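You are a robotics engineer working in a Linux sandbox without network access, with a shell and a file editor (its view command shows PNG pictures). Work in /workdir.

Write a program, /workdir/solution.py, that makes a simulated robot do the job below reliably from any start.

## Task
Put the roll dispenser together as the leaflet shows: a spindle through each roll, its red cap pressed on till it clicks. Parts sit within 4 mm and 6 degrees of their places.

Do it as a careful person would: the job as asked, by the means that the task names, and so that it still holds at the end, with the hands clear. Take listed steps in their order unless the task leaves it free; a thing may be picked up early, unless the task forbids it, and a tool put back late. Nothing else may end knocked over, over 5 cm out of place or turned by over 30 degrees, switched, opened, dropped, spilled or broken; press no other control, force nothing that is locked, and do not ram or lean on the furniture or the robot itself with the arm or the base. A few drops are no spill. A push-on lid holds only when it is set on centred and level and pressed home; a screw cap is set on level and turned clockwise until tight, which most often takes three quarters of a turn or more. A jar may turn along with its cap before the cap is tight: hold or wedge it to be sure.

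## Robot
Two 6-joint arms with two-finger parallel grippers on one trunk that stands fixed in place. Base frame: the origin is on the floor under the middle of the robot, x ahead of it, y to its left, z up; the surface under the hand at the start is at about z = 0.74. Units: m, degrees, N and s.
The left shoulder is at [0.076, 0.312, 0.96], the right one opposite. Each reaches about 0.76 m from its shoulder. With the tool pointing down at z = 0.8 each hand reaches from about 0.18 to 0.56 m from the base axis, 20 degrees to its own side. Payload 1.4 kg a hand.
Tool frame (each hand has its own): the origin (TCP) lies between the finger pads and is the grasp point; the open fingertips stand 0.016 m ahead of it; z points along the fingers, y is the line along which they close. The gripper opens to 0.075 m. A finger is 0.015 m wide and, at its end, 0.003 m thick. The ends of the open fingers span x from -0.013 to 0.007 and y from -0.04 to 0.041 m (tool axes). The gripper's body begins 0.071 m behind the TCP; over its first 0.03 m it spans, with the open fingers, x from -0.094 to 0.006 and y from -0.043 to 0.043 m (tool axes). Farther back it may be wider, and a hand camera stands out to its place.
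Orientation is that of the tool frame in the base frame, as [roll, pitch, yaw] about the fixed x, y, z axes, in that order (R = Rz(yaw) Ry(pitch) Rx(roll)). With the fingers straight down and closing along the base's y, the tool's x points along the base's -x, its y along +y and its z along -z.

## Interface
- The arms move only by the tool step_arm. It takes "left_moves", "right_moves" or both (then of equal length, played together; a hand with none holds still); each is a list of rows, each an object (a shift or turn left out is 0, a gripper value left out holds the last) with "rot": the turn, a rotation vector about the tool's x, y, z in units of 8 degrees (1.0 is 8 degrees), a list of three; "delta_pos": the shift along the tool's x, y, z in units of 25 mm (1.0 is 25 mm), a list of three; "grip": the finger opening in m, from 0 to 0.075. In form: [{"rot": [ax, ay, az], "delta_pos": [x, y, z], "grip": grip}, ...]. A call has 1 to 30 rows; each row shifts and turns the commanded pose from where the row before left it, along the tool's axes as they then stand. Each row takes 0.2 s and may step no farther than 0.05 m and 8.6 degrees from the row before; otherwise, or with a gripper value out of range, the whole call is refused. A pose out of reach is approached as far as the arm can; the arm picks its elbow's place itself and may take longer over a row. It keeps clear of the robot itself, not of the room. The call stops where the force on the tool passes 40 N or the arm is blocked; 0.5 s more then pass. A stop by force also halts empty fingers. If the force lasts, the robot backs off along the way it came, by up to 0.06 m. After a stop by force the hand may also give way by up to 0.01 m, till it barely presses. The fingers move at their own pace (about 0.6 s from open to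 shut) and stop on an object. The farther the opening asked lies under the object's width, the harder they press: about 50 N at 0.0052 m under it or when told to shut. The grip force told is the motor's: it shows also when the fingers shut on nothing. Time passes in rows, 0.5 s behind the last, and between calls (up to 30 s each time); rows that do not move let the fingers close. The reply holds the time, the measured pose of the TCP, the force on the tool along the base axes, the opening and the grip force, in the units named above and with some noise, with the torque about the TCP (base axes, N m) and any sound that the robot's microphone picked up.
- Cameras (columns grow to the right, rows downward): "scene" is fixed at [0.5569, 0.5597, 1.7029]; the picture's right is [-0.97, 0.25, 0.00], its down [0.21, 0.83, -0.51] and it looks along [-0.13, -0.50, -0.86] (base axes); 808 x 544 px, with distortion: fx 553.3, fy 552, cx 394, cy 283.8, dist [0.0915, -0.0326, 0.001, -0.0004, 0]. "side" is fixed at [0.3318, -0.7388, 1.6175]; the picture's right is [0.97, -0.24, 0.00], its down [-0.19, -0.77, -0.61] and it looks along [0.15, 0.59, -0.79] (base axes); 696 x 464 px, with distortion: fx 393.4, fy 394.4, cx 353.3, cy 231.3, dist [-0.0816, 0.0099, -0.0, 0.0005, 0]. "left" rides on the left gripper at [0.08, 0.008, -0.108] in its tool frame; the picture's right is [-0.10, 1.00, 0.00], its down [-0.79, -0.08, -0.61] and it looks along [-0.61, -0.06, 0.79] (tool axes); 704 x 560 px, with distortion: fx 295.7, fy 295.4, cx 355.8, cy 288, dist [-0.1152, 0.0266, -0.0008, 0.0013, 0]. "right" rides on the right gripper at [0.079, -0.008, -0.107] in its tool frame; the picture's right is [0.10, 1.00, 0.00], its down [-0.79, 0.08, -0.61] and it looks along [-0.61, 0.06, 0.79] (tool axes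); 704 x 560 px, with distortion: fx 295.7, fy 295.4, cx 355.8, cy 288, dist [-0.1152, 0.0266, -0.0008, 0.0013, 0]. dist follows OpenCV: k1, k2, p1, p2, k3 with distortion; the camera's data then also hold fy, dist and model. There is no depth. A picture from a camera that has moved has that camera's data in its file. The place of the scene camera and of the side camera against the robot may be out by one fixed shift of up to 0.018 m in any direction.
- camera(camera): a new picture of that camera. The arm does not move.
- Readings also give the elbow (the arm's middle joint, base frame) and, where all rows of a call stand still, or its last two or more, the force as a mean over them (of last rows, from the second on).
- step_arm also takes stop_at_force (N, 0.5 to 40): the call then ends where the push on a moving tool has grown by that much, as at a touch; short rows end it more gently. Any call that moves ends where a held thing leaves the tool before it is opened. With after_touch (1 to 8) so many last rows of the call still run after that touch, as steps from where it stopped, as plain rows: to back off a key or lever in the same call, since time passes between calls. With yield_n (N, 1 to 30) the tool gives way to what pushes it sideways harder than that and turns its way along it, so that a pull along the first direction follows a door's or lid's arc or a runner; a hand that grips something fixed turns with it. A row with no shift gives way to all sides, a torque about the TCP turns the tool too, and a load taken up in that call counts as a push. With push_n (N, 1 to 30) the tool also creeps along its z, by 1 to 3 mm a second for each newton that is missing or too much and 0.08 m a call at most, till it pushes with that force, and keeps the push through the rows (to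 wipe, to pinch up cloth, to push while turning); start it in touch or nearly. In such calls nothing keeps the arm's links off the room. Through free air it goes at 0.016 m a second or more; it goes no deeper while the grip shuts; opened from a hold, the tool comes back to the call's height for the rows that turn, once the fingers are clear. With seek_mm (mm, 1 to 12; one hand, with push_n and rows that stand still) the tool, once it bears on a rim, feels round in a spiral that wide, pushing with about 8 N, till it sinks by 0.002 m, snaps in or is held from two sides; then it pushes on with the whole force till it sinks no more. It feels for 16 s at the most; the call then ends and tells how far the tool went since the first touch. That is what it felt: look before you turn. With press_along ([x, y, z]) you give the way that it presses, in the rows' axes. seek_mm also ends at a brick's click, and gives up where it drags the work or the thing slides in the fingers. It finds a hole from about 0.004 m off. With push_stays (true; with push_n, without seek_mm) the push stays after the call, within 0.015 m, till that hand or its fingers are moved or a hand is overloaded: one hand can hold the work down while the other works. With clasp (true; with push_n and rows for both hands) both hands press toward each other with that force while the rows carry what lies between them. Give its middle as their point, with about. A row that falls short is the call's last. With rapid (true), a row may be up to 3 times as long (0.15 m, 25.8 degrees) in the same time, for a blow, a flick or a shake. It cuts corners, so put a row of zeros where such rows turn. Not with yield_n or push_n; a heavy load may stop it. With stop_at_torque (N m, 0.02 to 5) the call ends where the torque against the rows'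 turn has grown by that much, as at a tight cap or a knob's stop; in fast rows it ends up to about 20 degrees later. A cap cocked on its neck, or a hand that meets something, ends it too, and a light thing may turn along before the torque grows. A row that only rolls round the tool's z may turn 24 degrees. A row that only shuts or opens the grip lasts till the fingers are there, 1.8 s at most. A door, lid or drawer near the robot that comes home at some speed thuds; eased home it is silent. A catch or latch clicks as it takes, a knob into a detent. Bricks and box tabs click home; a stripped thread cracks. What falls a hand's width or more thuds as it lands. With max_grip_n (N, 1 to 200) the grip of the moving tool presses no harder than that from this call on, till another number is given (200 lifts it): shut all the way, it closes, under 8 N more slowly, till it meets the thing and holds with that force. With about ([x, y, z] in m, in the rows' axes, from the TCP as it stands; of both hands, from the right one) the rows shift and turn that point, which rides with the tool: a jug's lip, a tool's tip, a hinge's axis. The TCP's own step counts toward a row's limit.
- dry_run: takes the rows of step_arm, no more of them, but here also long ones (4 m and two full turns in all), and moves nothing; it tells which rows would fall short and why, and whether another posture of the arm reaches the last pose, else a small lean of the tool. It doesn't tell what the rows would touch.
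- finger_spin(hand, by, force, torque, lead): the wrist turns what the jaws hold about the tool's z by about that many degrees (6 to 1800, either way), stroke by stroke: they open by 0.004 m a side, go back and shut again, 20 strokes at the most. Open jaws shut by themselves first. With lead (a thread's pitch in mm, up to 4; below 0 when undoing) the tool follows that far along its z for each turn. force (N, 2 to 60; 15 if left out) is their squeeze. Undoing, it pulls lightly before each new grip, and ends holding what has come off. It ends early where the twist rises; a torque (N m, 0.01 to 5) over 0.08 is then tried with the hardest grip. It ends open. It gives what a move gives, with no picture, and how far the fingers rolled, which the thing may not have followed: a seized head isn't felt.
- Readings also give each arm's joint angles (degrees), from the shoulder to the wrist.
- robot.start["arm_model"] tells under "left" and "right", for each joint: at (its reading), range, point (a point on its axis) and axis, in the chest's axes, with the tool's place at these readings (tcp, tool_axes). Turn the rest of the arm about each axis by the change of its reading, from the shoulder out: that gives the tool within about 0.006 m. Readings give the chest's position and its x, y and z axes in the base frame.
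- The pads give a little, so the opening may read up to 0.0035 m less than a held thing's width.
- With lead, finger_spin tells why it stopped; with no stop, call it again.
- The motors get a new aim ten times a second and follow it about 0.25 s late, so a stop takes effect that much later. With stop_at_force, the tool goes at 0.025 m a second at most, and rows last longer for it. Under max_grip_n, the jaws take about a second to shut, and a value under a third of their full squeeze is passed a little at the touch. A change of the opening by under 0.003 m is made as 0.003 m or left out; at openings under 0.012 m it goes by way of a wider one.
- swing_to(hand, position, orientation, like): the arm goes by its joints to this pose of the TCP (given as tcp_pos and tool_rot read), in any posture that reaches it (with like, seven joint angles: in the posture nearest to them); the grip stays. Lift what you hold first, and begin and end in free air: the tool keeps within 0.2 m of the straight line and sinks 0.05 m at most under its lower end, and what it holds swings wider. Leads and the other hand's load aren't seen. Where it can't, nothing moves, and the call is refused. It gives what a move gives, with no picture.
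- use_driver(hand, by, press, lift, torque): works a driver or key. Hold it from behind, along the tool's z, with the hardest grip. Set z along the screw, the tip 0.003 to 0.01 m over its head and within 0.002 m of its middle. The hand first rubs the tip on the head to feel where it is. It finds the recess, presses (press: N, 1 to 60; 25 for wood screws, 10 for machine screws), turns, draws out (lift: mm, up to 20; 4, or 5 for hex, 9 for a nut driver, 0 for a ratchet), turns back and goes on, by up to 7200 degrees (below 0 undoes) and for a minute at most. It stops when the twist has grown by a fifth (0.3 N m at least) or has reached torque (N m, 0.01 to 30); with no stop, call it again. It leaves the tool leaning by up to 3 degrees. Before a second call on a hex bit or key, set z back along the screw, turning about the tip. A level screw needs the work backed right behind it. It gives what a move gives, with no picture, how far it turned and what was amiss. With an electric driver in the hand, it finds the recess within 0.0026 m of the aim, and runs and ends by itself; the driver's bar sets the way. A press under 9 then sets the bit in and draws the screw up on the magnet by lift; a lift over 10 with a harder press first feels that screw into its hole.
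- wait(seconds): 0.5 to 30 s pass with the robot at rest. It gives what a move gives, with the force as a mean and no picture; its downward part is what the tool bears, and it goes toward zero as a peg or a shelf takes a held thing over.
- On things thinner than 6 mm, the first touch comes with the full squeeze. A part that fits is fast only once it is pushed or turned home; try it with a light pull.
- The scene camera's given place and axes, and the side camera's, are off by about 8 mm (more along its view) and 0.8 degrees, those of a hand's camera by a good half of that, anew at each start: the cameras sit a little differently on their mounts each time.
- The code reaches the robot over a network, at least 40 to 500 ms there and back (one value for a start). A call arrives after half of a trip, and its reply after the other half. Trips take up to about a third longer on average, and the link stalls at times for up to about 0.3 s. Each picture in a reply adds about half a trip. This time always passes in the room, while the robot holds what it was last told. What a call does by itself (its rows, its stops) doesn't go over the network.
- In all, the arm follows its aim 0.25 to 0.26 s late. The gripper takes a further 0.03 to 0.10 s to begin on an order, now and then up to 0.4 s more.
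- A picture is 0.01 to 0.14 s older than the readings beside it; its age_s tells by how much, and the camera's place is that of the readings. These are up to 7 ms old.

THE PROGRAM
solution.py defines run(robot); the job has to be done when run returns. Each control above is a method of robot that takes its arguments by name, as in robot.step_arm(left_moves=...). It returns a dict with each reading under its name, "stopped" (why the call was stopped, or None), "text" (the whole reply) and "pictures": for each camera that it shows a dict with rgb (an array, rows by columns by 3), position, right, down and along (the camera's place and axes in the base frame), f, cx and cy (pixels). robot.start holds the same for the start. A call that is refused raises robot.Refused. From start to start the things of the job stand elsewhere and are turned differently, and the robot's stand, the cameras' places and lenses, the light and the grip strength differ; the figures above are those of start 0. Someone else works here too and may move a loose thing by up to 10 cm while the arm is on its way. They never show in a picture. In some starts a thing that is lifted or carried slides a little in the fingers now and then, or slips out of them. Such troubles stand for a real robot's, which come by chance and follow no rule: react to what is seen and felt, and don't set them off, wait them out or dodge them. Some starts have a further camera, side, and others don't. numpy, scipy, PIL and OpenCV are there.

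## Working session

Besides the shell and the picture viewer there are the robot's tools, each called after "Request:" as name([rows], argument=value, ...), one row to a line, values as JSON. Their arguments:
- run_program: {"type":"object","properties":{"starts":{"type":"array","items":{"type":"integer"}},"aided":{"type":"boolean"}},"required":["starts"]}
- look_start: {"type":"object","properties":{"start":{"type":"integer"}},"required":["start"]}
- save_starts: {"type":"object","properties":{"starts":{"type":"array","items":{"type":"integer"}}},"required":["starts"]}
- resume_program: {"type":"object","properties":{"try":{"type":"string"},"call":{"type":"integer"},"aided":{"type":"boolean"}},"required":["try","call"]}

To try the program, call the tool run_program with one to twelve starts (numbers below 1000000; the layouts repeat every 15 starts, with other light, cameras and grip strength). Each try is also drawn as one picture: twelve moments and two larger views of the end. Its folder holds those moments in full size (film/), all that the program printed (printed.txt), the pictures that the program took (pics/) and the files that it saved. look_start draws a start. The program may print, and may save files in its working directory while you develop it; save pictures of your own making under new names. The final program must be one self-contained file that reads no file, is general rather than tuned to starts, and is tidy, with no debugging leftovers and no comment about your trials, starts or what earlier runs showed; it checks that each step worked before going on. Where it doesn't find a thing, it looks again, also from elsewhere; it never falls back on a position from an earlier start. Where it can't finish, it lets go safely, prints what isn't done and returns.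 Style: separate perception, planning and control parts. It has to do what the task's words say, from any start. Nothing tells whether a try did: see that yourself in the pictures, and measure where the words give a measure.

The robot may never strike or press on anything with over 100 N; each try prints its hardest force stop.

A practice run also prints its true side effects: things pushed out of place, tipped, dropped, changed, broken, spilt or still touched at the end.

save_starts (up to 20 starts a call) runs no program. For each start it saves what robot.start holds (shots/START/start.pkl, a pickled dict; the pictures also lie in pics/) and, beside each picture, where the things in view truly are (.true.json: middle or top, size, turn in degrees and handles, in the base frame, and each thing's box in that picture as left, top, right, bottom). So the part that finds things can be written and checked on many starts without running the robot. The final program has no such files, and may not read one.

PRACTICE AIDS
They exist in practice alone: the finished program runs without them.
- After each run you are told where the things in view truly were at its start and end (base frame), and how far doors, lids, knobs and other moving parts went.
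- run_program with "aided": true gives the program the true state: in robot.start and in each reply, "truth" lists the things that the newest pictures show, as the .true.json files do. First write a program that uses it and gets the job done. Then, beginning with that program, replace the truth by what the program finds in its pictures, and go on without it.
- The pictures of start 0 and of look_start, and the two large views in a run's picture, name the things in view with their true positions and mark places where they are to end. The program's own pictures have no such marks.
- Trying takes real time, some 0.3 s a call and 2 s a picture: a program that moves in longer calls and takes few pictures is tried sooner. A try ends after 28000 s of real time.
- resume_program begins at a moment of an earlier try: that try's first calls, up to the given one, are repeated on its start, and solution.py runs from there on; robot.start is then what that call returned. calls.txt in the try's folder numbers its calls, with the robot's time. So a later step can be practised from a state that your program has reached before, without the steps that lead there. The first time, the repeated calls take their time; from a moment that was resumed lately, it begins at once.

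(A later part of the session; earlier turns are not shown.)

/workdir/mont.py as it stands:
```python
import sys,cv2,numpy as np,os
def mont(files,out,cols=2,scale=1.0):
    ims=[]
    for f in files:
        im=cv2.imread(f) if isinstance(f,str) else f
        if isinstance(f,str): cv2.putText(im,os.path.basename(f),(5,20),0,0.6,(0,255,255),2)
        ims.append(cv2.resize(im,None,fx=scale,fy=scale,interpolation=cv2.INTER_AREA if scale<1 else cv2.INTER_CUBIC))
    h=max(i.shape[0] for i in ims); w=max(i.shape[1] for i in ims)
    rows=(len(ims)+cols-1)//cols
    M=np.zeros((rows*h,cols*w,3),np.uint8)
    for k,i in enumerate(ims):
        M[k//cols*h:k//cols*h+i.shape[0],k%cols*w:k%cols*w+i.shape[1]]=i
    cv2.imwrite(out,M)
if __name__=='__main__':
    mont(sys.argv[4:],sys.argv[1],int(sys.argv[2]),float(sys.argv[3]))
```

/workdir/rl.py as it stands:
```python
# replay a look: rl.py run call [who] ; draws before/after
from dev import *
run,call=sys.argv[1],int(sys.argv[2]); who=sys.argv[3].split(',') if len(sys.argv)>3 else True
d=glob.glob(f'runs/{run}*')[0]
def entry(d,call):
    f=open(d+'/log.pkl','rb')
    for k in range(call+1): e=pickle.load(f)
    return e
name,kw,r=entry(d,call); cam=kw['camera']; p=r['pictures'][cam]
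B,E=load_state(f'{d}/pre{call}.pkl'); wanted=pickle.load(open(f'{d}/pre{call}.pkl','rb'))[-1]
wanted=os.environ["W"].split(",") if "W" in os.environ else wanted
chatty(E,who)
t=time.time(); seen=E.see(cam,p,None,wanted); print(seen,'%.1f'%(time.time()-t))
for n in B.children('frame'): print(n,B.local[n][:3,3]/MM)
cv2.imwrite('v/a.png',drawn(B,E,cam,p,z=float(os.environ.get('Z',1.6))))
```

```bash
cd /workdir; grep -n "====\|TROUBLE\|PULL\|LOOK" runs/034_start117/trace.txt | cut -c1-200 | awk -F: '$1>135 && $1<480'
```

```text
142:PULL spindle 2 -0.03
146:==== fit_spindle() after call 137 t245
148:139 LOOK right by confirm 0.8s rest:-6,-8,0/-1 bar:-11,-7,0/-1 s1:-7,-7,3/-1 s3:-6,-8,0/-1
158:149 LOOK left by line_up 2.5s frame:-4,-5,1/-1 rest:-6,-8,0/-1 green:-3,-6,0/-1 white:-3,-5,1/-1 brown:-4,-5,0/-1 bar:-11,-7,0/-1 s1:-6,-6,2/-1 s3:-5,-7,-1/9 c1:2,-3,0/0 c2:2,-3,0/0
161:152 LOOK left by line_up 2.1s frame:-4,-5,1/-1 rest:-6,-8,0/-1 green:-3,-6,0/-1 white:-3,-5,1/-1 brown:-4,-5,0/-1 bar:-11,-7,0/-1 s1:-6,-6,2/-2 s3:-5,-6,0/15 c1:2,-3,0/0 c2:2,-3,0/0
163:154 LOOK left by line_up 2.2s frame:-4,-5,1/-1 rest:-6,-8,0/-1 green:-2,-6,0/-1 white:-3,-5,1/-1 brown:-4,-5,0/-1 bar:-11,-7,0/-1 s1:-6,-7,2/-1 s3:-5,-6,1/14
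179:PULL spindle 3 0.07
184:175 LOOK right by confirm 4.9s frame:-3,-7,1/-1 rest:-7,-8,0/-1 s1:-7,-7,1/-2 ['MISSED', 'spindle 3']
185:176 LOOK scene by <genexpr> 2.1s frame:-3,-6,0/-1 rest:-7,-8,0/-1 green:-2,-6,0/-1 white:-3,-4,0/-1 brown:-3,-5,-1/-1 bar:-11,-7,0/-1 s1:-7,-7,1/-1 s2:-12,17,2/-1 c1:2,-3,0/0 c2:2,-3,0/0 c3:0,-3,0
186:177 LOOK side by <genexpr> 2.3s frame:-3,-6,1/-1 rest:-7,-7,0/-1 green:-2,-6,0/-1 bar:-11,-7,0/-1 s1:-8,-6,1/-1 c1:2,-3,0/0 c2:2,-3,0/0 c3:0,-3,0/-1 ['MISSED', 'spindle 3']
190:182 LOOK left by look_at 5.9s frame:-3,-6,0/-1 green:-2,-6,0/-1 white:-3,-5,0/-1 brown:-3,-6,-1/-1 bar:-11,-7,0/-1 s1:-7,-7,1/-1 ['MISSED', 'spindle 3']
191:==== adjust('brown roll', 2) after call 182 t325
193:184 LOOK left by confirm 1.6s frame:-3,-6,0/-1 green:-2,-6,0/-1 white:-3,-5,0/-1 brown:-3,-5,-1/-1 s2:-12,16,2/-1
204:195 LOOK left by confirm 1.8s frame:-3,-5,0/-1 green:-2,-6,0/-1 white:-3,-5,0/-1 brown:-3,-5,-1/-1 s2:-12,16,2/-1
205:==== adjust('spindle 2', 2) after call 195 t346
209:200 LOOK right by confirm 5.3s frame:-4,-6,0/-1 rest:-7,-7,0/-1 green:-3,-6,0/-1 brown:-4,-5,-1/-1 s1:-8,-6,1/-1 ['MISSED', 'spindle 2']
210:201 LOOK scene by <genexpr> 0.9s frame:-4,-6,1/-1 rest:-7,-7,0/-1 s1:-8,-7,1/-1 c1:2,-4,0/0 c2:1,-4,0/0 c3:0,-3,0/-1 ['MISSED', 'spindle 2']
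211:202 LOOK side by <genexpr> 1.9s frame:-3,-6,1/-1 rest:-7,-7,0/-1 green:-3,-6,0/-1 bar:-11,-7,0/-1 s1:-8,-6,1/-1 s3:40,49,2/-2 c1:2,-4,0/0 c2:1,-4,0/0 c3:0,-3,0/-1 ['MISSED', 'spindle 2']
214:205 LOOK left by look_at 1.7s frame:-4,-6,1/-1 green:-2,-6,0/-1 white:-3,-6,0/-1 brown:-3,-6,0/-1 s2:-12,15,2/-1
218:210 LOOK right by approach 5.2s frame:-4,-6,1/-1 rest:-7,-8,0/-1 green:-3,-6,0/-1 brown:-3,-5,0/-1 s1:-8,-7,1/-1 ['MISSED', 'spindle 2']
224:PULL spindle 2 0.012
229:221 LOOK right by confirm 6.1s frame:-4,-6,1/-1 green:-3,-5,0/-1 white:-4,-5,0/-1 brown:-4,-5,0/-1 s1:-8,-7,1/-1 ['MISSED', 'spindle 2']
230:222 LOOK scene by <genexpr> 0.9s frame:-4,-6,1/-1 rest:-8,-7,0/-1 s1:-8,-7,1/-1 c1:2,-4,0/0 c2:1,-4,0/0 c3:0,-3,0/-1 ['MISSED', 'spindle 2']
231:223 LOOK side by <genexpr> 2.7s frame:-3,-6,1/-1 rest:-7,-7,0/-1 green:-3,-6,0/-1 bar:-11,-8,0/-1 s1:-8,-7,1/-1 c1:2,-4,0/0 c2:1,-4,0/0 c3:0,-3,0/-1 ['MISSED', 'spindle 2']
234:226 LOOK left by look_at 1.9s frame:-4,-6,1/-1 green:-2,-6,0/-1 white:-3,-5,0/-1 brown:-3,-6,0/-1 s2:-11,16,1/-1
235:TROUBLE Trouble('the spindle 2 is not at its place yet') ['attempt', 'method', 'adjust']
239:230 LOOK scene by take_stock 0.9s frame:-3,-6,1/-1 rest:-7,-7,0/-1 s1:-8,-7,1/-1 c1:2,-4,0/0 c2:1,-4,0/0 c3:0,-3,0/-1
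240:231 LOOK side by take_stock 1.9s frame:-4,-6,1/-1 rest:-7,-7,0/-1 green:-2,-7,0/-1 white:-3,-6,0/-1 brown:-4,-6,0/-1 bar:-11,-8,0/-1 s1:-8,-7,1/-1 s2:-12,15,2/-2 c1:2,-4,0/0 c2:1,-4,0/0 c3:0,-3,0/
241:==== adjust('spindle 2', 2) after call 231 t430
244:235 LOOK right by confirm 5.9s frame:-4,-6,1/-1 green:-3,-6,0/-1 white:-3,-6,0/-1 brown:-4,-5,0/-1 s1:-8,-7,1/-1 ['MISSED', 'spindle 2']
245:236 LOOK scene by <genexpr> 0.9s frame:-4,-6,1/-1 rest:-8,-7,0/-1 s1:-8,-7,1/-1 c1:2,-4,0/0 c2:1,-4,0/0 c3:0,-3,0/-1 ['MISSED', 'spindle 2']
246:237 LOOK side by <genexpr> 2.2s frame:-3,-6,1/-1 rest:-8,-7,0/-1 green:-3,-6,0/-1 bar:-11,-8,0/-1 s1:-8,-7,1/-1 c1:2,-4,0/0 c2:1,-4,-1/0 c3:0,-3,0/-1 ['MISSED', 'spindle 2']
249:240 LOOK left by look_at 1.9s frame:-3,-6,1/-1 green:-2,-7,0/-1 white:-3,-6,0/-1 brown:-4,-6,0/-1 s2:-11,15,2/-2
253:245 LOOK right by approach 5.2s frame:-4,-6,1/-1 rest:-8,-7,0/-1 green:-3,-6,0/-1 white:-3,-5,1/-1 brown:-4,-5,0/-1 s1:-8,-8,1/-1 ['MISSED', 'spindle 2']
263:256 LOOK right by confirm 5.0s frame:-4,-6,1/-1 rest:-8,-7,0/-1 green:-3,-6,0/-1 white:-4,-5,1/-1 brown:-4,-5,0/-1 ['MISSED', 'spindle 2']
264:257 LOOK scene by <genexpr> 0.8s frame:-3,-6,1/-1 rest:-8,-7,0/-1 s1:-8,-8,1/-1 c1:2,-4,0/0 c2:1,-4,-1/0 c3:0,-3,0/-1 ['MISSED', 'spindle 2']
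265:258 LOOK side by <genexpr> 1.7s rest:-8,-7,0/-1 green:-3,-6,0/-1 bar:-11,-8,0/-1 s1:-8,-7,1/-1 c1:2,-4,0/0 c2:1,-4,-1/0 c3:0,-3,0/-1 ['MISSED', 'spindle 2']
268:261 LOOK left by look_at 1.8s frame:-4,-6,1/-1 green:-2,-7,0/-1 white:-3,-5,1/-1 brown:-4,-5,0/-1 s2:-9,10,2/-1
269:TROUBLE Trouble('the spindle 2 is not at its place yet') ['attempt', 'method', 'adjust']
273:265 LOOK scene by take_stock 0.9s frame:-3,-6,1/-1 rest:-8,-7,0/-1 s1:-8,-8,1/-1 c1:2,-4,0/0 c2:1,-4,-1/0 c3:0,-3,0/-1
274:266 LOOK side by take_stock 2.0s frame:-3,-6,1/-1 rest:-8,-7,0/-1 green:-2,-7,0/-1 white:-3,-6,1/-1 brown:-4,-6,0/-1 bar:-11,-8,0/-1 s1:-8,-7,1/-1 c1:2,-4,0/0 c2:1,-4,-1/0 c3:0,-3,0/-1
275:==== adjust('spindle 2', 2) after call 266 t511
278:270 LOOK right by confirm 5.5s frame:-3,-6,1/-1 green:-3,-6,0/-1 white:-3,-5,1/-1 brown:-4,-5,0/-1 ['MISSED', 'spindle 2']
279:271 LOOK scene by <genexpr> 0.9s frame:-3,-7,1/-1 rest:-8,-7,0/-1 s1:-8,-8,1/-1 c1:2,-4,0/0 c2:1,-4,-1/0 c3:0,-3,0/-1 ['MISSED', 'spindle 2']
280:272 LOOK side by <genexpr> 2.0s frame:-3,-7,1/-1 rest:-8,-7,0/-1 green:-2,-6,0/-1 bar:-11,-8,0/-1 s1:-8,-7,1/-1 c1:2,-4,0/0 c2:1,-4,-1/0 c3:0,-3,0/-1 ['MISSED', 'spindle 2']
283:275 LOOK left by look_at 2.1s frame:-3,-6,1/-1 green:-2,-7,0/-1 white:-3,-6,1/-1 brown:-4,-6,0/-1 s2:-9,8,2/-1
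287:280 LOOK right by approach 5.1s frame:-3,-6,1/-1 green:-3,-6,0/-1 white:-3,-5,1/-1 brown:-4,-5,0/-1 s1:-8,-8,1/-1 ['MISSED', 'spindle 2']
295:289 LOOK right by confirm 5.4s frame:-3,-6,1/-1 rest:-8,-7,0/-1 green:-3,-6,0/-1 white:-4,-5,1/-1 brown:-4,-5,0/-1 ['MISSED', 'spindle 2']
296:290 LOOK scene by <genexpr> 0.9s frame:-3,-6,1/-1 rest:-8,-7,0/-1 s1:-8,-8,1/-1 c1:2,-4,0/0 c2:1,-4,-1/0 c3:0,-3,0/-1 ['MISSED', 'spindle 2']
297:291 LOOK side by <genexpr> 2.1s frame:-3,-6,1/-1 rest:-8,-7,0/-1 green:-3,-6,0/-1 bar:-11,-8,0/-1 s1:-8,-8,1/-1 c1:2,-4,0/0 c2:1,-4,-1/0 c3:0,-3,0/-1 ['MISSED', 'spindle 2']
300:294 LOOK left by look_at 1.9s frame:-3,-6,1/-1 green:-2,-7,0/-1 white:-3,-5,1/-1 brown:-4,-5,0/-1 s2:-6,0,1/-1
301:TROUBLE Trouble('the spindle 2 is not at its place yet') ['attempt', 'method', 'adjust']
305:298 LOOK scene by take_stock 1.0s frame:-3,-6,1/-1 rest:-8,-7,0/-1 s1:-8,-8,1/-1 c1:2,-4,0/0 c2:1,-4,-1/0 c3:0,-3,0/0
306:299 LOOK side by take_stock 1.7s frame:-3,-7,1/-1 rest:-8,-7,0/-1 green:-2,-7,0/-1 white:-3,-6,1/-1 brown:-4,-6,0/-1 bar:-11,-8,0/-1 s1:-8,-8,1/-1 s2:-6,-1,-1/-1 c1:2,-4,0/0 c2:1,-4,-1/0 c3:0,-3,0
307:==== fit_spindle() after call 299 t590
310:303 LOOK right by confirm 6.6s rest:-8,-7,0/-1 bar:-11,-8,0/-1 ['MISSED', 'spindle 1']
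311:304 LOOK scene by <genexpr> 0.9s frame:-3,-7,1/-1 rest:-8,-7,0/-1 s1:-8,-8,1/-1 c1:2,-4,0/0 c2:1,-4,-1/0 c3:0,-3,0/0
318:311 LOOK left by line_up 2.2s frame:-3,-6,1/-1 rest:-8,-7,0/-1 green:-2,-7,0/-1 white:-3,-6,1/-1 brown:-3,-6,0/-1 bar:-11,-8,0/-1 s1:-5,-7,4/175
322:315 LOOK left by line_up 2.1s frame:-3,-6,1/-1 rest:-8,-7,0/-1 green:-2,-7,0/-1 white:-3,-6,1/-1 brown:-3,-6,0/-1 bar:-11,-8,0/-1 s1:-4,-1,13/168
323:TROUBLE Trouble('the right hand cannot reach there') ['attempt', 'method', 'fit_spindle', 'thread', 'aim_spindle', 'line_up', 'go', 'way_to', 'joints_for']
331:323 LOOK scene by take_stock 4.5s frame:-3,-6,1/-1 rest:-8,-7,0/-1 s1:153,177,10/161 c1:2,-3,0/0 c2:2,-4,-1/0 c3:0,-3,0/0
332:324 LOOK side by take_stock 4.5s frame:-3,-6,1/-1 rest:-8,-7,0/-1 green:-2,-7,0/-1 white:-3,-6,1/-1 brown:-3,-6,0/-1 bar:-11,-8,0/-1 s1:-6,-7,-1/-176 s2:-5,-1,-1/-1 c1:2,-3,0/0 c2:2,-4,-1/0 c3:0,-
333:==== look_for_fallen('spindle 1',) after call 324 t638
334:325 LOOK scene by look_from_afar 4.2s frame:-3,-7,1/-1 rest:-8,-7,0/-1 s1:152,170,10/161 c1:2,-3,0/0 c2:2,-4,-1/0 c3:0,-3,0/0
335:326 LOOK side by look_from_afar 3.5s frame:-3,-7,1/-1 rest:-8,-7,0/-1 green:-2,-7,0/-1 white:-3,-6,1/-1 brown:-3,-6,0/-1 bar:-11,-8,0/-1 s1:-6,-7,-1/-176 s2:-5,-2,-1/-1 c1:2,-3,0/0 c2:2,-4,-1/0 c3
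337:328 LOOK right by look_at 17.9s frame:-3,-7,1/-1 rest:-8,-7,0/-1 green:-2,-7,0/-1 white:-3,-6,1/-1 brown:-4,-6,0/-1 s2:-4,-4,-1/-1 ['MISSED', 'spindle 1']
339:330 LOOK right by look_at 20.5s frame:-3,-6,1/-1 rest:-8,-7,0/-1 green:-3,-6,0/-1 white:-3,-5,1/-1 bar:-11,-8,0/-1 s1:-10,-16,13/-171
340:==== fit_spindle() after call 330 t678
343:334 LOOK right by hook 28.2s frame:-3,-6,1/-1 rest:-8,-7,0/-1 green:-2,-7,0/-1 s1:-10,-7,13/-174 s2:-4,-6,-1/-1
345:336 LOOK right by hook 1.7s frame:-3,-6,1/-1 rest:-8,-7,0/-1 white:-3,-5,1/-1 s1:-11,-8,16/-173 s2:-4,-6,0/-1
356:==== look_for_fallen('spindle 1',) after call 346 t763
358:348 LOOK scene by look_from_afar 4.4s frame:-3,-6,1/-1 rest:-8,-7,0/-1 s1:152,165,10/161 c1:2,-3,0/0 c2:2,-4,-1/0 c3:0,-3,0/0
359:349 LOOK side by look_from_afar 3.7s frame:-3,-6,1/-1 rest:-8,-7,0/-1 green:-3,-6,0/0 white:-3,-4,0/-1 brown:-4,-6,0/-1 bar:-11,-8,-1/-1 s1:-6,-7,-1/-176 s2:-4,-5,0/-1 c1:2,-3,0/0 c2:2,-4,-1/0 c3:
361:351 LOOK right by look_at 19.6s frame:-3,-6,1/-1 rest:-8,-7,0/-1 green:-3,-6,0/0 white:-3,-5,0/-1 brown:-4,-5,0/-1 s2:-4,-5,0/-1 ['MISSED', 'spindle 1']
363:353 LOOK right by look_at 21.9s frame:-3,-6,1/-1 rest:-8,-7,0/-1 green:-3,-5,0/0 white:-3,-5,0/-1 bar:-11,-8,-1/-1 s1:-14,-14,21/-170
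365:355 LOOK right by confirm 0.8s rest:-8,-7,0/-1 s1:-6,-6,1/-175
367:357 LOOK right by confirm 0.7s rest:-8,-7,0/-1 s1:-7,-6,2/-175
374:364 LOOK right by lay_down 0.5s rest:-8,-7,0/-1
379:369 LOOK right by confirm 0.6s rest:-9,-7,0/-1 s1:-9,-2,-1/-61
381:371 LOOK right by confirm 0.6s rest:-9,-6,0/-1 bar:-13,-7,-1/-1 s1:-9,-4,-1/-61
388:378 LOOK left by line_up 2.3s frame:-4,-5,1/-1 rest:-9,-7,0/-1 green:-3,-5,0/0 white:-3,-4,0/-1 brown:-4,-4,0/-1 bar:-12,-7,-1/-1 s1:-5,5,22/175 s2:-5,-4,0/-1
389:TROUBLE Trouble('the right hand cannot reach there') ['attempt', 'method', 'fit_spindle', 'thread', 'aim_spindle', 'line_up', 'go', 'way_to', 'joints_for']
403:392 LOOK scene by take_stock 4.1s frame:-4,-5,1/-1 rest:-9,-6,0/-1 s1:152,202,10/157 c1:2,-3,0/0 c2:1,-3,-1/0 c3:-1,-2,0/0
404:393 LOOK side by take_stock 3.5s frame:-4,-5,1/-1 rest:-9,-6,0/-1 green:-4,-5,0/0 white:-3,-4,0/-1 brown:-5,-5,0/-1 bar:-12,-7,-1/-1 s1:-7,-6,-1/180 s2:-5,-4,0/-1 c1:2,-3,0/0 c2:1,-3,-1/0 c3:-1,-2
405:==== look_for_fallen('spindle 1',) after call 393 t881
406:394 LOOK scene by look_from_afar 3.7s frame:-4,-5,1/-1 rest:-9,-6,0/-1 s1:151,189,10/157 c1:2,-3,0/0 c2:1,-3,-1/0 c3:-1,-2,0/0
407:395 LOOK side by look_from_afar 3.6s frame:-4,-5,1/-1 rest:-9,-6,0/-1 green:-4,-5,0/0 white:-3,-5,0/-1 brown:-5,-5,0/-1 bar:-12,-7,-1/-1 s1:-7,-6,-1/180 s2:-5,-4,0/-1 c1:2,-3,0/0 c2:1,-3,-1/0 c3:-
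409:397 LOOK right by look_at 20.4s frame:-4,-5,1/-1 rest:-9,-6,0/-1 green:-4,-5,0/0 white:-3,-5,0/-1 brown:-5,-4,0/-1 s1:-5,-9,-5/-180 s2:-5,-4,0/-1
410:==== fit_spindle() after call 397 t901
412:399 LOOK right by hook 1.5s frame:-4,-6,1/-1 rest:-9,-6,0/-1 s1:-7,-7,-1/179 s2:-4,-4,0/-1
414:401 LOOK right by hook 0.8s rest:-9,-6,0/-1 bar:-12,-7,-1/-1 s1:-6,-7,-1/180
424:==== look_for_fallen('spindle 1',) after call 410 t952
426:412 LOOK scene by look_from_afar 4.1s frame:-4,-6,1/-1 rest:3,-4,0/1 s1:261,28,-14/154 c1:2,-3,0/0 c2:1,-3,-1/0 c3:-1,-2,0/0
427:413 LOOK side by look_from_afar 6.4s frame:-4,-6,1/-1 rest:3,-4,0/1 green:-4,-5,0/0 white:-3,-5,0/-1 brown:-5,-4,0/-1 bar:-12,-7,-1/-1 s2:-4,-4,0/-1 c1:2,-3,0/0 c2:1,-3,-1/0 c3:-1,-2,0/0 ['LOST', 
429:415 LOOK right by look_at 19.4s frame:-4,-6,1/-1 rest:3,-4,0/1 green:-4,-5,0/0 white:-4,-5,0/-1 bar:-13,-7,-1/-1 s1:-9,-12,10/-177
431:417 LOOK right by hook 1.8s frame:-4,-5,1/-1 rest:-10,-6,0/-1 s1:-6,-6,-7/179 s2:-5,-4,0/-1
432:TROUBLE Trouble('the spindle 1 is out of reach') ['attempt', 'method', 'fit_spindle', 'choose_part', 'shift', 'hook']
436:421 LOOK scene by take_stock 0.9s frame:-4,-5,1/-1 rest:-9,-6,0/-1 s1:-5,-5,-7/179 c1:2,-3,0/0 c2:1,-3,-1/0 c3:-1,-2,0/0
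437:422 LOOK side by take_stock 1.2s frame:-4,-5,1/-1 rest:-9,-6,0/-1 green:-4,-4,0/0 white:-4,-5,0/-1 brown:-5,-4,0/-1 bar:-12,-7,-1/-1 s1:-7,-7,0/-180 s2:-5,-4,0/-1 c1:2,-3,0/0 c2:1,-3,-1/0 c3:-1,-2
438:==== look_for_fallen('spindle 1',) after call 422 t1010
439:423 LOOK scene by look_from_afar 4.3s frame:-4,-6,1/-1 rest:-9,-6,0/-1 c1:2,-3,0/0 c2:1,-3,-1/0 c3:-1,-2,0/0
440:424 LOOK side by look_from_afar 6.8s frame:-4,-6,1/-1 rest:-9,-6,0/-1 green:-4,-5,0/0 white:-3,-5,0/-1 brown:-5,-4,0/-1 bar:-12,-7,-1/-1 s2:-4,-4,0/-1 c1:2,-3,0/0 c2:1,-3,-1/0 c3:-1,-2,0/0
442:426 LOOK right by look_at 18.1s frame:-4,-6,1/-1 rest:-9,-6,0/-1 green:-4,-5,0/0 white:-4,-5,0/-1 brown:-5,-4,0/-1 s2:-5,-4,0/-1 ['MISSED', 'spindle 1']
444:428 LOOK right by look_at 18.5s frame:-4,-5,1/-1 rest:-9,-7,0/-1 green:-4,-4,0/0 white:-4,-4,0/-1 bar:-12,-7,-1/-1 s1:-10,3,-1/176
445:==== fit_spindle() after call 428 t1047
447:430 LOOK right by confirm 0.7s rest:-9,-7,0/-1 bar:-12,-7,-1/-1 s1:-7,-3,-3/179
449:432 LOOK right by confirm 0.7s rest:-8,-7,0/-1 bar:-12,-7,-1/-1 s1:-7,-5,-3/180
456:439 LOOK left by line_up 2.0s frame:-4,-5,1/-1 rest:-8,-6,0/-1 green:-4,-6,0/0 white:-4,-4,0/-1 brown:-4,-4,0/-1 bar:-12,-7,-1/-1 s1:-6,-6,10/-178 s2:-5,-4,0/-1
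457:TROUBLE Trouble('the right hand cannot reach there') ['attempt', 'method', 'fit_spindle', 'thread', 'aim_spindle', 'line_up', 'go', 'settle', 'line', 'joints_for']
462:444 LOOK right by lay_down 1.6s frame:-4,-5,1/-1 rest:-8,-6,0/-1 green:-4,-6,0/0 white:-4,-4,0/-1 brown:-5,-4,1/-1 s2:-5,-3,0/-1
467:449 LOOK right by confirm 2.1s frame:-4,-6,1/-1 rest:-9,-7,0/-1 green:-4,-7,0/-1 white:-4,-5,0/-1 s1:-8,-4,-1/-178 s2:-5,-5,0/-1
469:451 LOOK scene by take_stock 1.0s frame:-4,-6,1/-1 rest:-9,-7,0/-1 s1:-8,-4,-1/-178 c1:2,-4,0/-1 c2:1,-4,-1/0 c3:-1,-3,0/0
470:452 LOOK side by take_stock 1.7s frame:-4,-6,1/-1 rest:-9,-7,0/-1 green:-4,-7,0/0 white:-4,-5,0/-1 brown:-5,-5,0/-1 bar:-13,-8,-1/-1 s1:-8,-4,-1/-178 s2:-5,-5,0/-1 c1:2,-4,0/0 c2:1,-4,-1/0 c3:-1,-
471:==== fit_spindle() after call 452 t1114
473:454 LOOK right by confirm 1.9s frame:-4,-6,1/-1 rest:-9,-7,0/-1 green:-4,-7,0/-1 white:-4,-5,0/-1 brown:-5,-5,0/-1 s1:-8,-4,-1/-178 s2:-5,-4,-1/-1
```

```bash
cd /workdir; sed -n 307,330p runs/034_start117/trace.txt | cut -c1-230; sed -n 382,390p runs/034_start117/trace.txt | cut -c1-230;  ls runs/034_start117/pics | grep -E "^(303|311|315|378)"; python3 rl.py 034_start117 303 "spindle 1" | tail -22; cp v/a.png v/a1.png;  python3 rl.py 034_start117 311 "spindle 1" | tail; cp v/a.png v/a2.png; python3 rl.py 034_start117 315 "spindle 1" | tail; cp v/a.png v/a3.png; python3 rl.py 034_start117 200 "spindle 2" | tail -24; cp v/a.png v/a4.png; python3 mont.py v/m.png 2 0.7 v/a1.png v/a2.png v/a3.png v/a4.png
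```

```text
==== fit_spindle() after call 299 t590
  300 t595 approach>go>travel R n10 at[ 477 -414  834] F[-5  1  0] w44.9 lead[ 0  0  0  0  0 -1] push0   
301 RETAKE right 0.8s
303 LOOK right by confirm 6.6s rest:-8,-7,0/-1 bar:-11,-8,0/-1 ['MISSED', 'spindle 1']
304 LOOK scene by <genexpr> 0.9s frame:-3,-7,1/-1 rest:-8,-7,0/-1 s1:-8,-8,1/-1 c1:2,-4,0/0 c2:1,-4,-1/0 c3:0,-3,0/0
  305 t608 close_in>descend>line R n3 at[ 475 -406  798] F[-4  1  1] w44.9 lead[0 0 0 0 1 0] push0   
  306 t609 close_in>descend>line R n3 at[ 476 -405  768] F[0 0 1] w44.9 lead[0 0 0 0 1 0] push0   
  307 t610 take>close_in>grip R n1 at[ 476 -404  768] F[ 2 -2  2] w26.9 lead[ 0  1 -1  0  0  0] push0   
  308 t611 fetch>lift>line R n5 at[ 476 -404  825] F[ 0  0 -2] w26.9 lead[ 0  0 -1  1  0  0] push0   
  309 t615 watch_tip>go>travel L n16 at[514  92 968] F[-4  1 -1] w74.5 lead[ 0  0  0 -1  0  0] push0   
  310 t618 line_up>go>travel R n8 at[ 647 -255  816] F[-4  0 -2] w26.9 lead[ 0  2 -3  1  1 -1] push0 on frame [123.6  70.7  77.5] [367.5  70.6  72. ]  
311 LOOK left by line_up 2.2s frame:-3,-6,1/-1 rest:-8,-7,0/-1 green:-2,-7,0/-1 white:-3,-6,1/-1 brown:-3,-6,0/-1 bar:-11,-8,0/-1 s1:-5,-7,4/175
  312 t621 go>settle>line R n4 at[ 660 -259  814] F[-6  0 -1] w26.9 lead[ 0  2 -4  3  1 -1] push0 on frame [125.8  79.1  76.9] [369.7  79.9  73.3]  
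  313 t622 go>settle>line R n1 at[ 654 -258  812] F[-4  1  1] w26.9 lead[ 0  2 -4  2  1 -1] push0 on frame [123.4  75.1  80. ] [367.3  74.8  72.1]  
  314 t623 go>settle>line R n1 at[ 651 -260  805] F[-30   3  -4] w26.9 lead[ 0  1 -4  1  1  0] push0 on frame [123.9  72.   74.5] [367.7  71.2  64.8]  
315 LOOK left by line_up 2.1s frame:-3,-6,1/-1 rest:-8,-7,0/-1 green:-2,-7,0/-1 white:-3,-6,1/-1 brown:-3,-6,0/-1 bar:-11,-8,0/-1 s1:-4,-1,13/168
TROUBLE Trouble('the right hand cannot reach there') ['attempt', 'method', 'fit_spindle', 'thread', 'aim_spindle', 'line_up', 'go', 'way_to', 'joints_for']
  316 t626 attempt>empty_hand>exert L n1 at[513  92 967] F[-2  0 -1] w74.5 lead[ 0  0  0 -1  0  0] push0   
  317 t627 attempt>empty_hand>exert R n1 at[ 650 -260  805] F[-28   2  -4] w26.9 lead[ 0  1 -4  1  1  0] push0 on frame [113.2  65.3  80.6] [357.2  65.5  77.1]  
  318 t628 empty_hand>set_down_here>line R n2 at[ 653 -260  800] F[ 6  0 -2] w26.9 lead[ 0  1 -3  1  1  0] push0   
  319 t629 empty_hand>let_go>grip R n1 at[ 653 -260  800] F[4 0 0] w42.0 lead[ 0  1 -3  1  1  0] push0   
  320 t630 let_go>back_off>line R n5 at[ 631 -275  857] F[ 6 -1 -1] w42.0 lead[0 0 0 0 0 0] push0   
  321 t634 park>retire>travel L n16 at[269 423 969] F[2 1 1] w74.5 lead[-1  0  0  0  0  1] push0   
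  322 t638 park>retire>travel R n13 at[ 271 -417  971] F[2 0 0] w42.0 lead[-1  0  0  0  0  0] push0   
  372 t850 close_in>descend>line R n3 at[ 314 -339  791] F[-1  0  0] w43.9 lead[0 0 0 0 0 0] push0   
  373 t851 close_in>descend>line R n3 at[ 313 -336  760] F[ 1 -1 -1] w43.9 lead[0 0 0 0 0 0] push0   
  374 t853 take>close_in>grip R n1 at[ 313 -336  760] F[-1  1  0] w26.9 lead[0 0 0 0 0 0] push0   
  375 t854 fetch>lift>line R n5 at[ 314 -336  819] F[-1  0 -3] w26.9 lead[0 0 0 0 0 1] push0   
  376 t858 watch_tip>go>travel L n16 at[512  94 970] F[0 0 1] w74.5 lead[0 1 0 0 0 0] push0   
  377 t861 line_up>go>travel R n13 at[ 652 -263  816] F[-6  1  1] w26.9 lead[0 0 0 0 1 0] push0 on frame [132.8  75.6  75.2] [376.8  73.5  72.5]  
378 LOOK left by line_up 2.3s frame:-4,-5,1/-1 rest:-9,-7,0/-1 green:-3,-5,0/0 white:-3,-4,0/-1 brown:-4,-4,0/-1 bar:-12,-7,-1/-1 s1:-5,5,22/175 s2:-5,-4,0/-1
TROUBLE Trouble('the right hand cannot reach there') ['attempt', 'method', 'fit_spindle', 'thread', 'aim_spindle', 'line_up', 'go', 'way_to', 'joints_for']
  379 t864 attempt>empty_hand>exert L n1 at[512  95 969] F[1 0 0] w74.5 lead[0 1 0 0 0 0] push0   
    spindle 1 right sd8.3 94 m0.57 c1.00 e28 sh0.43 surp 1.4 [ 437.72 -287.59  750.63] -72
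    spindle 1 right sd9.3 141 m0.13 c0.74 e-56 sh0.64 surp 13.9 [ 350.22 -582.48  749.13] -157
    spindle 1 right sd9.4 109 m0.10 c0.85 e-49 sh0.51 surp 2.5 [ 343.76 -621.88  749.81] -175
    spindle 1 right sd9.8 172 m0.53 c0.86 e38 sh0.80 surp 2.1 [ 875.3  -575.98  750.76] 178
    spindle 1 right sd9.8 169 m0.53 c0.87 e39 sh0.78 surp 1.5 [ 871.48 -576.14  750.6 ] 178
    spindle 1 right sd9.4 108 m0.08 c0.78 e-51 sh0.50 surp 2.5 [ 348.41 -647.78  749.57] 172
    spindle 1 right sd8.3 99 m0.48 c0.98 e17 sh0.46 surp 2.4 [ 437.41 -284.94  760.88] -73
    spindle 1 right sd8.3 99 m0.49 c0.98 e19 sh0.46 surp 0.2 [ 437.4  -284.91  760.94] -73
    spindle 1 right sd9.8 168 m0.51 c0.90 e32 sh0.78 surp 1.0 [ 857.71 -563.9   761.34] 179
    spindle 1 right sd9.8 168 m0.51 c0.90 e32 sh0.78 surp 0.1 [ 858.1  -564.06  761.2 ] 179
    spindle 1 right sd9.7 155 m0.54 c0.90 e34 sh0.71 surp 4.0 [ 841.01 -562.87  762.08] 180
    spindle 1 right sd9.8 169 m0.50 c0.90 e32 sh0.79 surp 4.1 [ 856.75 -563.58  761.61] 179
    spindle 1 right sd8.3 97 m0.45 c0.87 e9 sh0.45 surp 11.6 [ 433.26 -286.56  760.35] -70
    spindle 1 right sd8.3 99 m0.51 c0.98 e20 sh0.46 surp 0.7 [ 437.38 -284.96  760.84] -73
    spindle 1 right sd8.3 96 m0.24 c0.40 e-23 sh0.45 surp 1.4 [ 397.79 -307.56  760.89] -51
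    spindle 1 right sd9.2 159 m0.11 c0.76 e-69 sh0.72 surp 3.5 [ 360.74 -566.91  760.67] -155
{'bar', 'rest'} 5.2
green roll [-0.35 77.18 35.67]
white roll [ 0.76 16.74 35.88]
brown roll [ -0.34 -44.68  35.43]
spindle 2 [ 13.13 -44.07  34.62]
spindle 3 [-1.68 15.53 36.77]
    spindle 1 left sd10.8 159 m0.96 c0.99 e148 sh0.72 surp 9.3 [ 600.33 -128.39  817.11] -71
{'bar', 'brown roll', 'spindle 1', 'green roll', 'white roll', 'frame', 'leaflet', 'rest'} 2.0
green roll [-0.18 77.18 35.65]
white roll [ 0.76 16.73 35.87]
brown roll [ -0.11 -44.74  35.42]
spindle 2 [ 13.16 -44.08  34.62]
spindle 3 [-1.66 15.52 36.76]
    spindle 1 left sd11.4 158 m0.94 c0.99 e142 sh0.72 surp 26.2 [ 598.73 -125.19  818.99] -71
    spindle 1 left sd21.4 159 m0.94 c0.99 e143 sh0.72 surp 28.3 [ 597.88 -120.52  823.24] -71
{'white roll', 'bar', 'frame', 'rest', 'green roll', 'brown roll', 'spindle 1', 'leaflet'} 1.9
green roll [-0.11 77.16 35.62]
white roll [ 0.82 16.71 35.87]
brown roll [  0.01 -44.79  35.4 ]
spindle 2 [ 13.17 -44.09  34.61]
spindle 3 [-1.66 15.52 36.76]
    spindle 2 right sd1.7 43 m0.40 c0.46 e-1 sh0.21 surp 11.1 [418.27  60.2  778.86] -71
    spindle 2 right sd10.5 71 m0.55 c0.98 e18 sh0.33 surp 255.6 [424.86  37.67 776.26] -70
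    spindle 2 right sd1.7 43 m0.42 c0.46 e1 sh0.21 surp 10.2 [418.59  60.4  778.81] -71
    spindle 2 right sd10.5 67 m0.54 c0.96 e15 sh0.31 surp 285.1 [428.1   38.2  780.22] -71
    spindle 2 right sd1.6 43 m0.40 c0.46 e-1 sh0.21 surp 11.0 [418.31  60.14 779.02] -71
    spindle 2 right sd10.1 58 m0.66 c0.99 e25 sh0.29 surp 17.3 [426.02  35.54 776.66] -70
    spindle 2 right sd10.1 70 m0.54 c0.98 e18 sh0.33 surp 6.9 [425.22  37.78 776.77] -70
    spindle 2 right sd10.1 58 m0.66 c0.99 e24 sh0.29 surp 5.4 [426.04  35.54 776.64] -70
    spindle 2 right sd10.1 58 m0.60 c0.99 e20 sh0.29 surp 8.0 [426.62  35.73 776.51] -71
    spindle 2 right sd10.1 58 m0.66 c0.99 e24 sh0.29 surp 25.4 [426.03  35.52 776.57] -70
    spindle 2 right sd10.1 121 m0.22 c0.36 e-31 sh0.56 surp 6.5 [453.96 -37.72 777.09] -71
    spindle 2 right sd10.1 120 m0.25 c0.36 e-25 sh0.55 surp 9.6 [455.45 -37.36 777.03] -71
{'rest', 'green roll', 'leaflet', 'brown roll', 'frame', 'spindle 1'} 4.3
green roll [-0.99 77.38 35.55]
white roll [ 1.27 17.13 35.35]
brown roll [  0.23 -44.31  35.03]
spindle 2 [ 12.54 -43.84  36.79]
spindle 3 [ 4.  16.  35.5]
```

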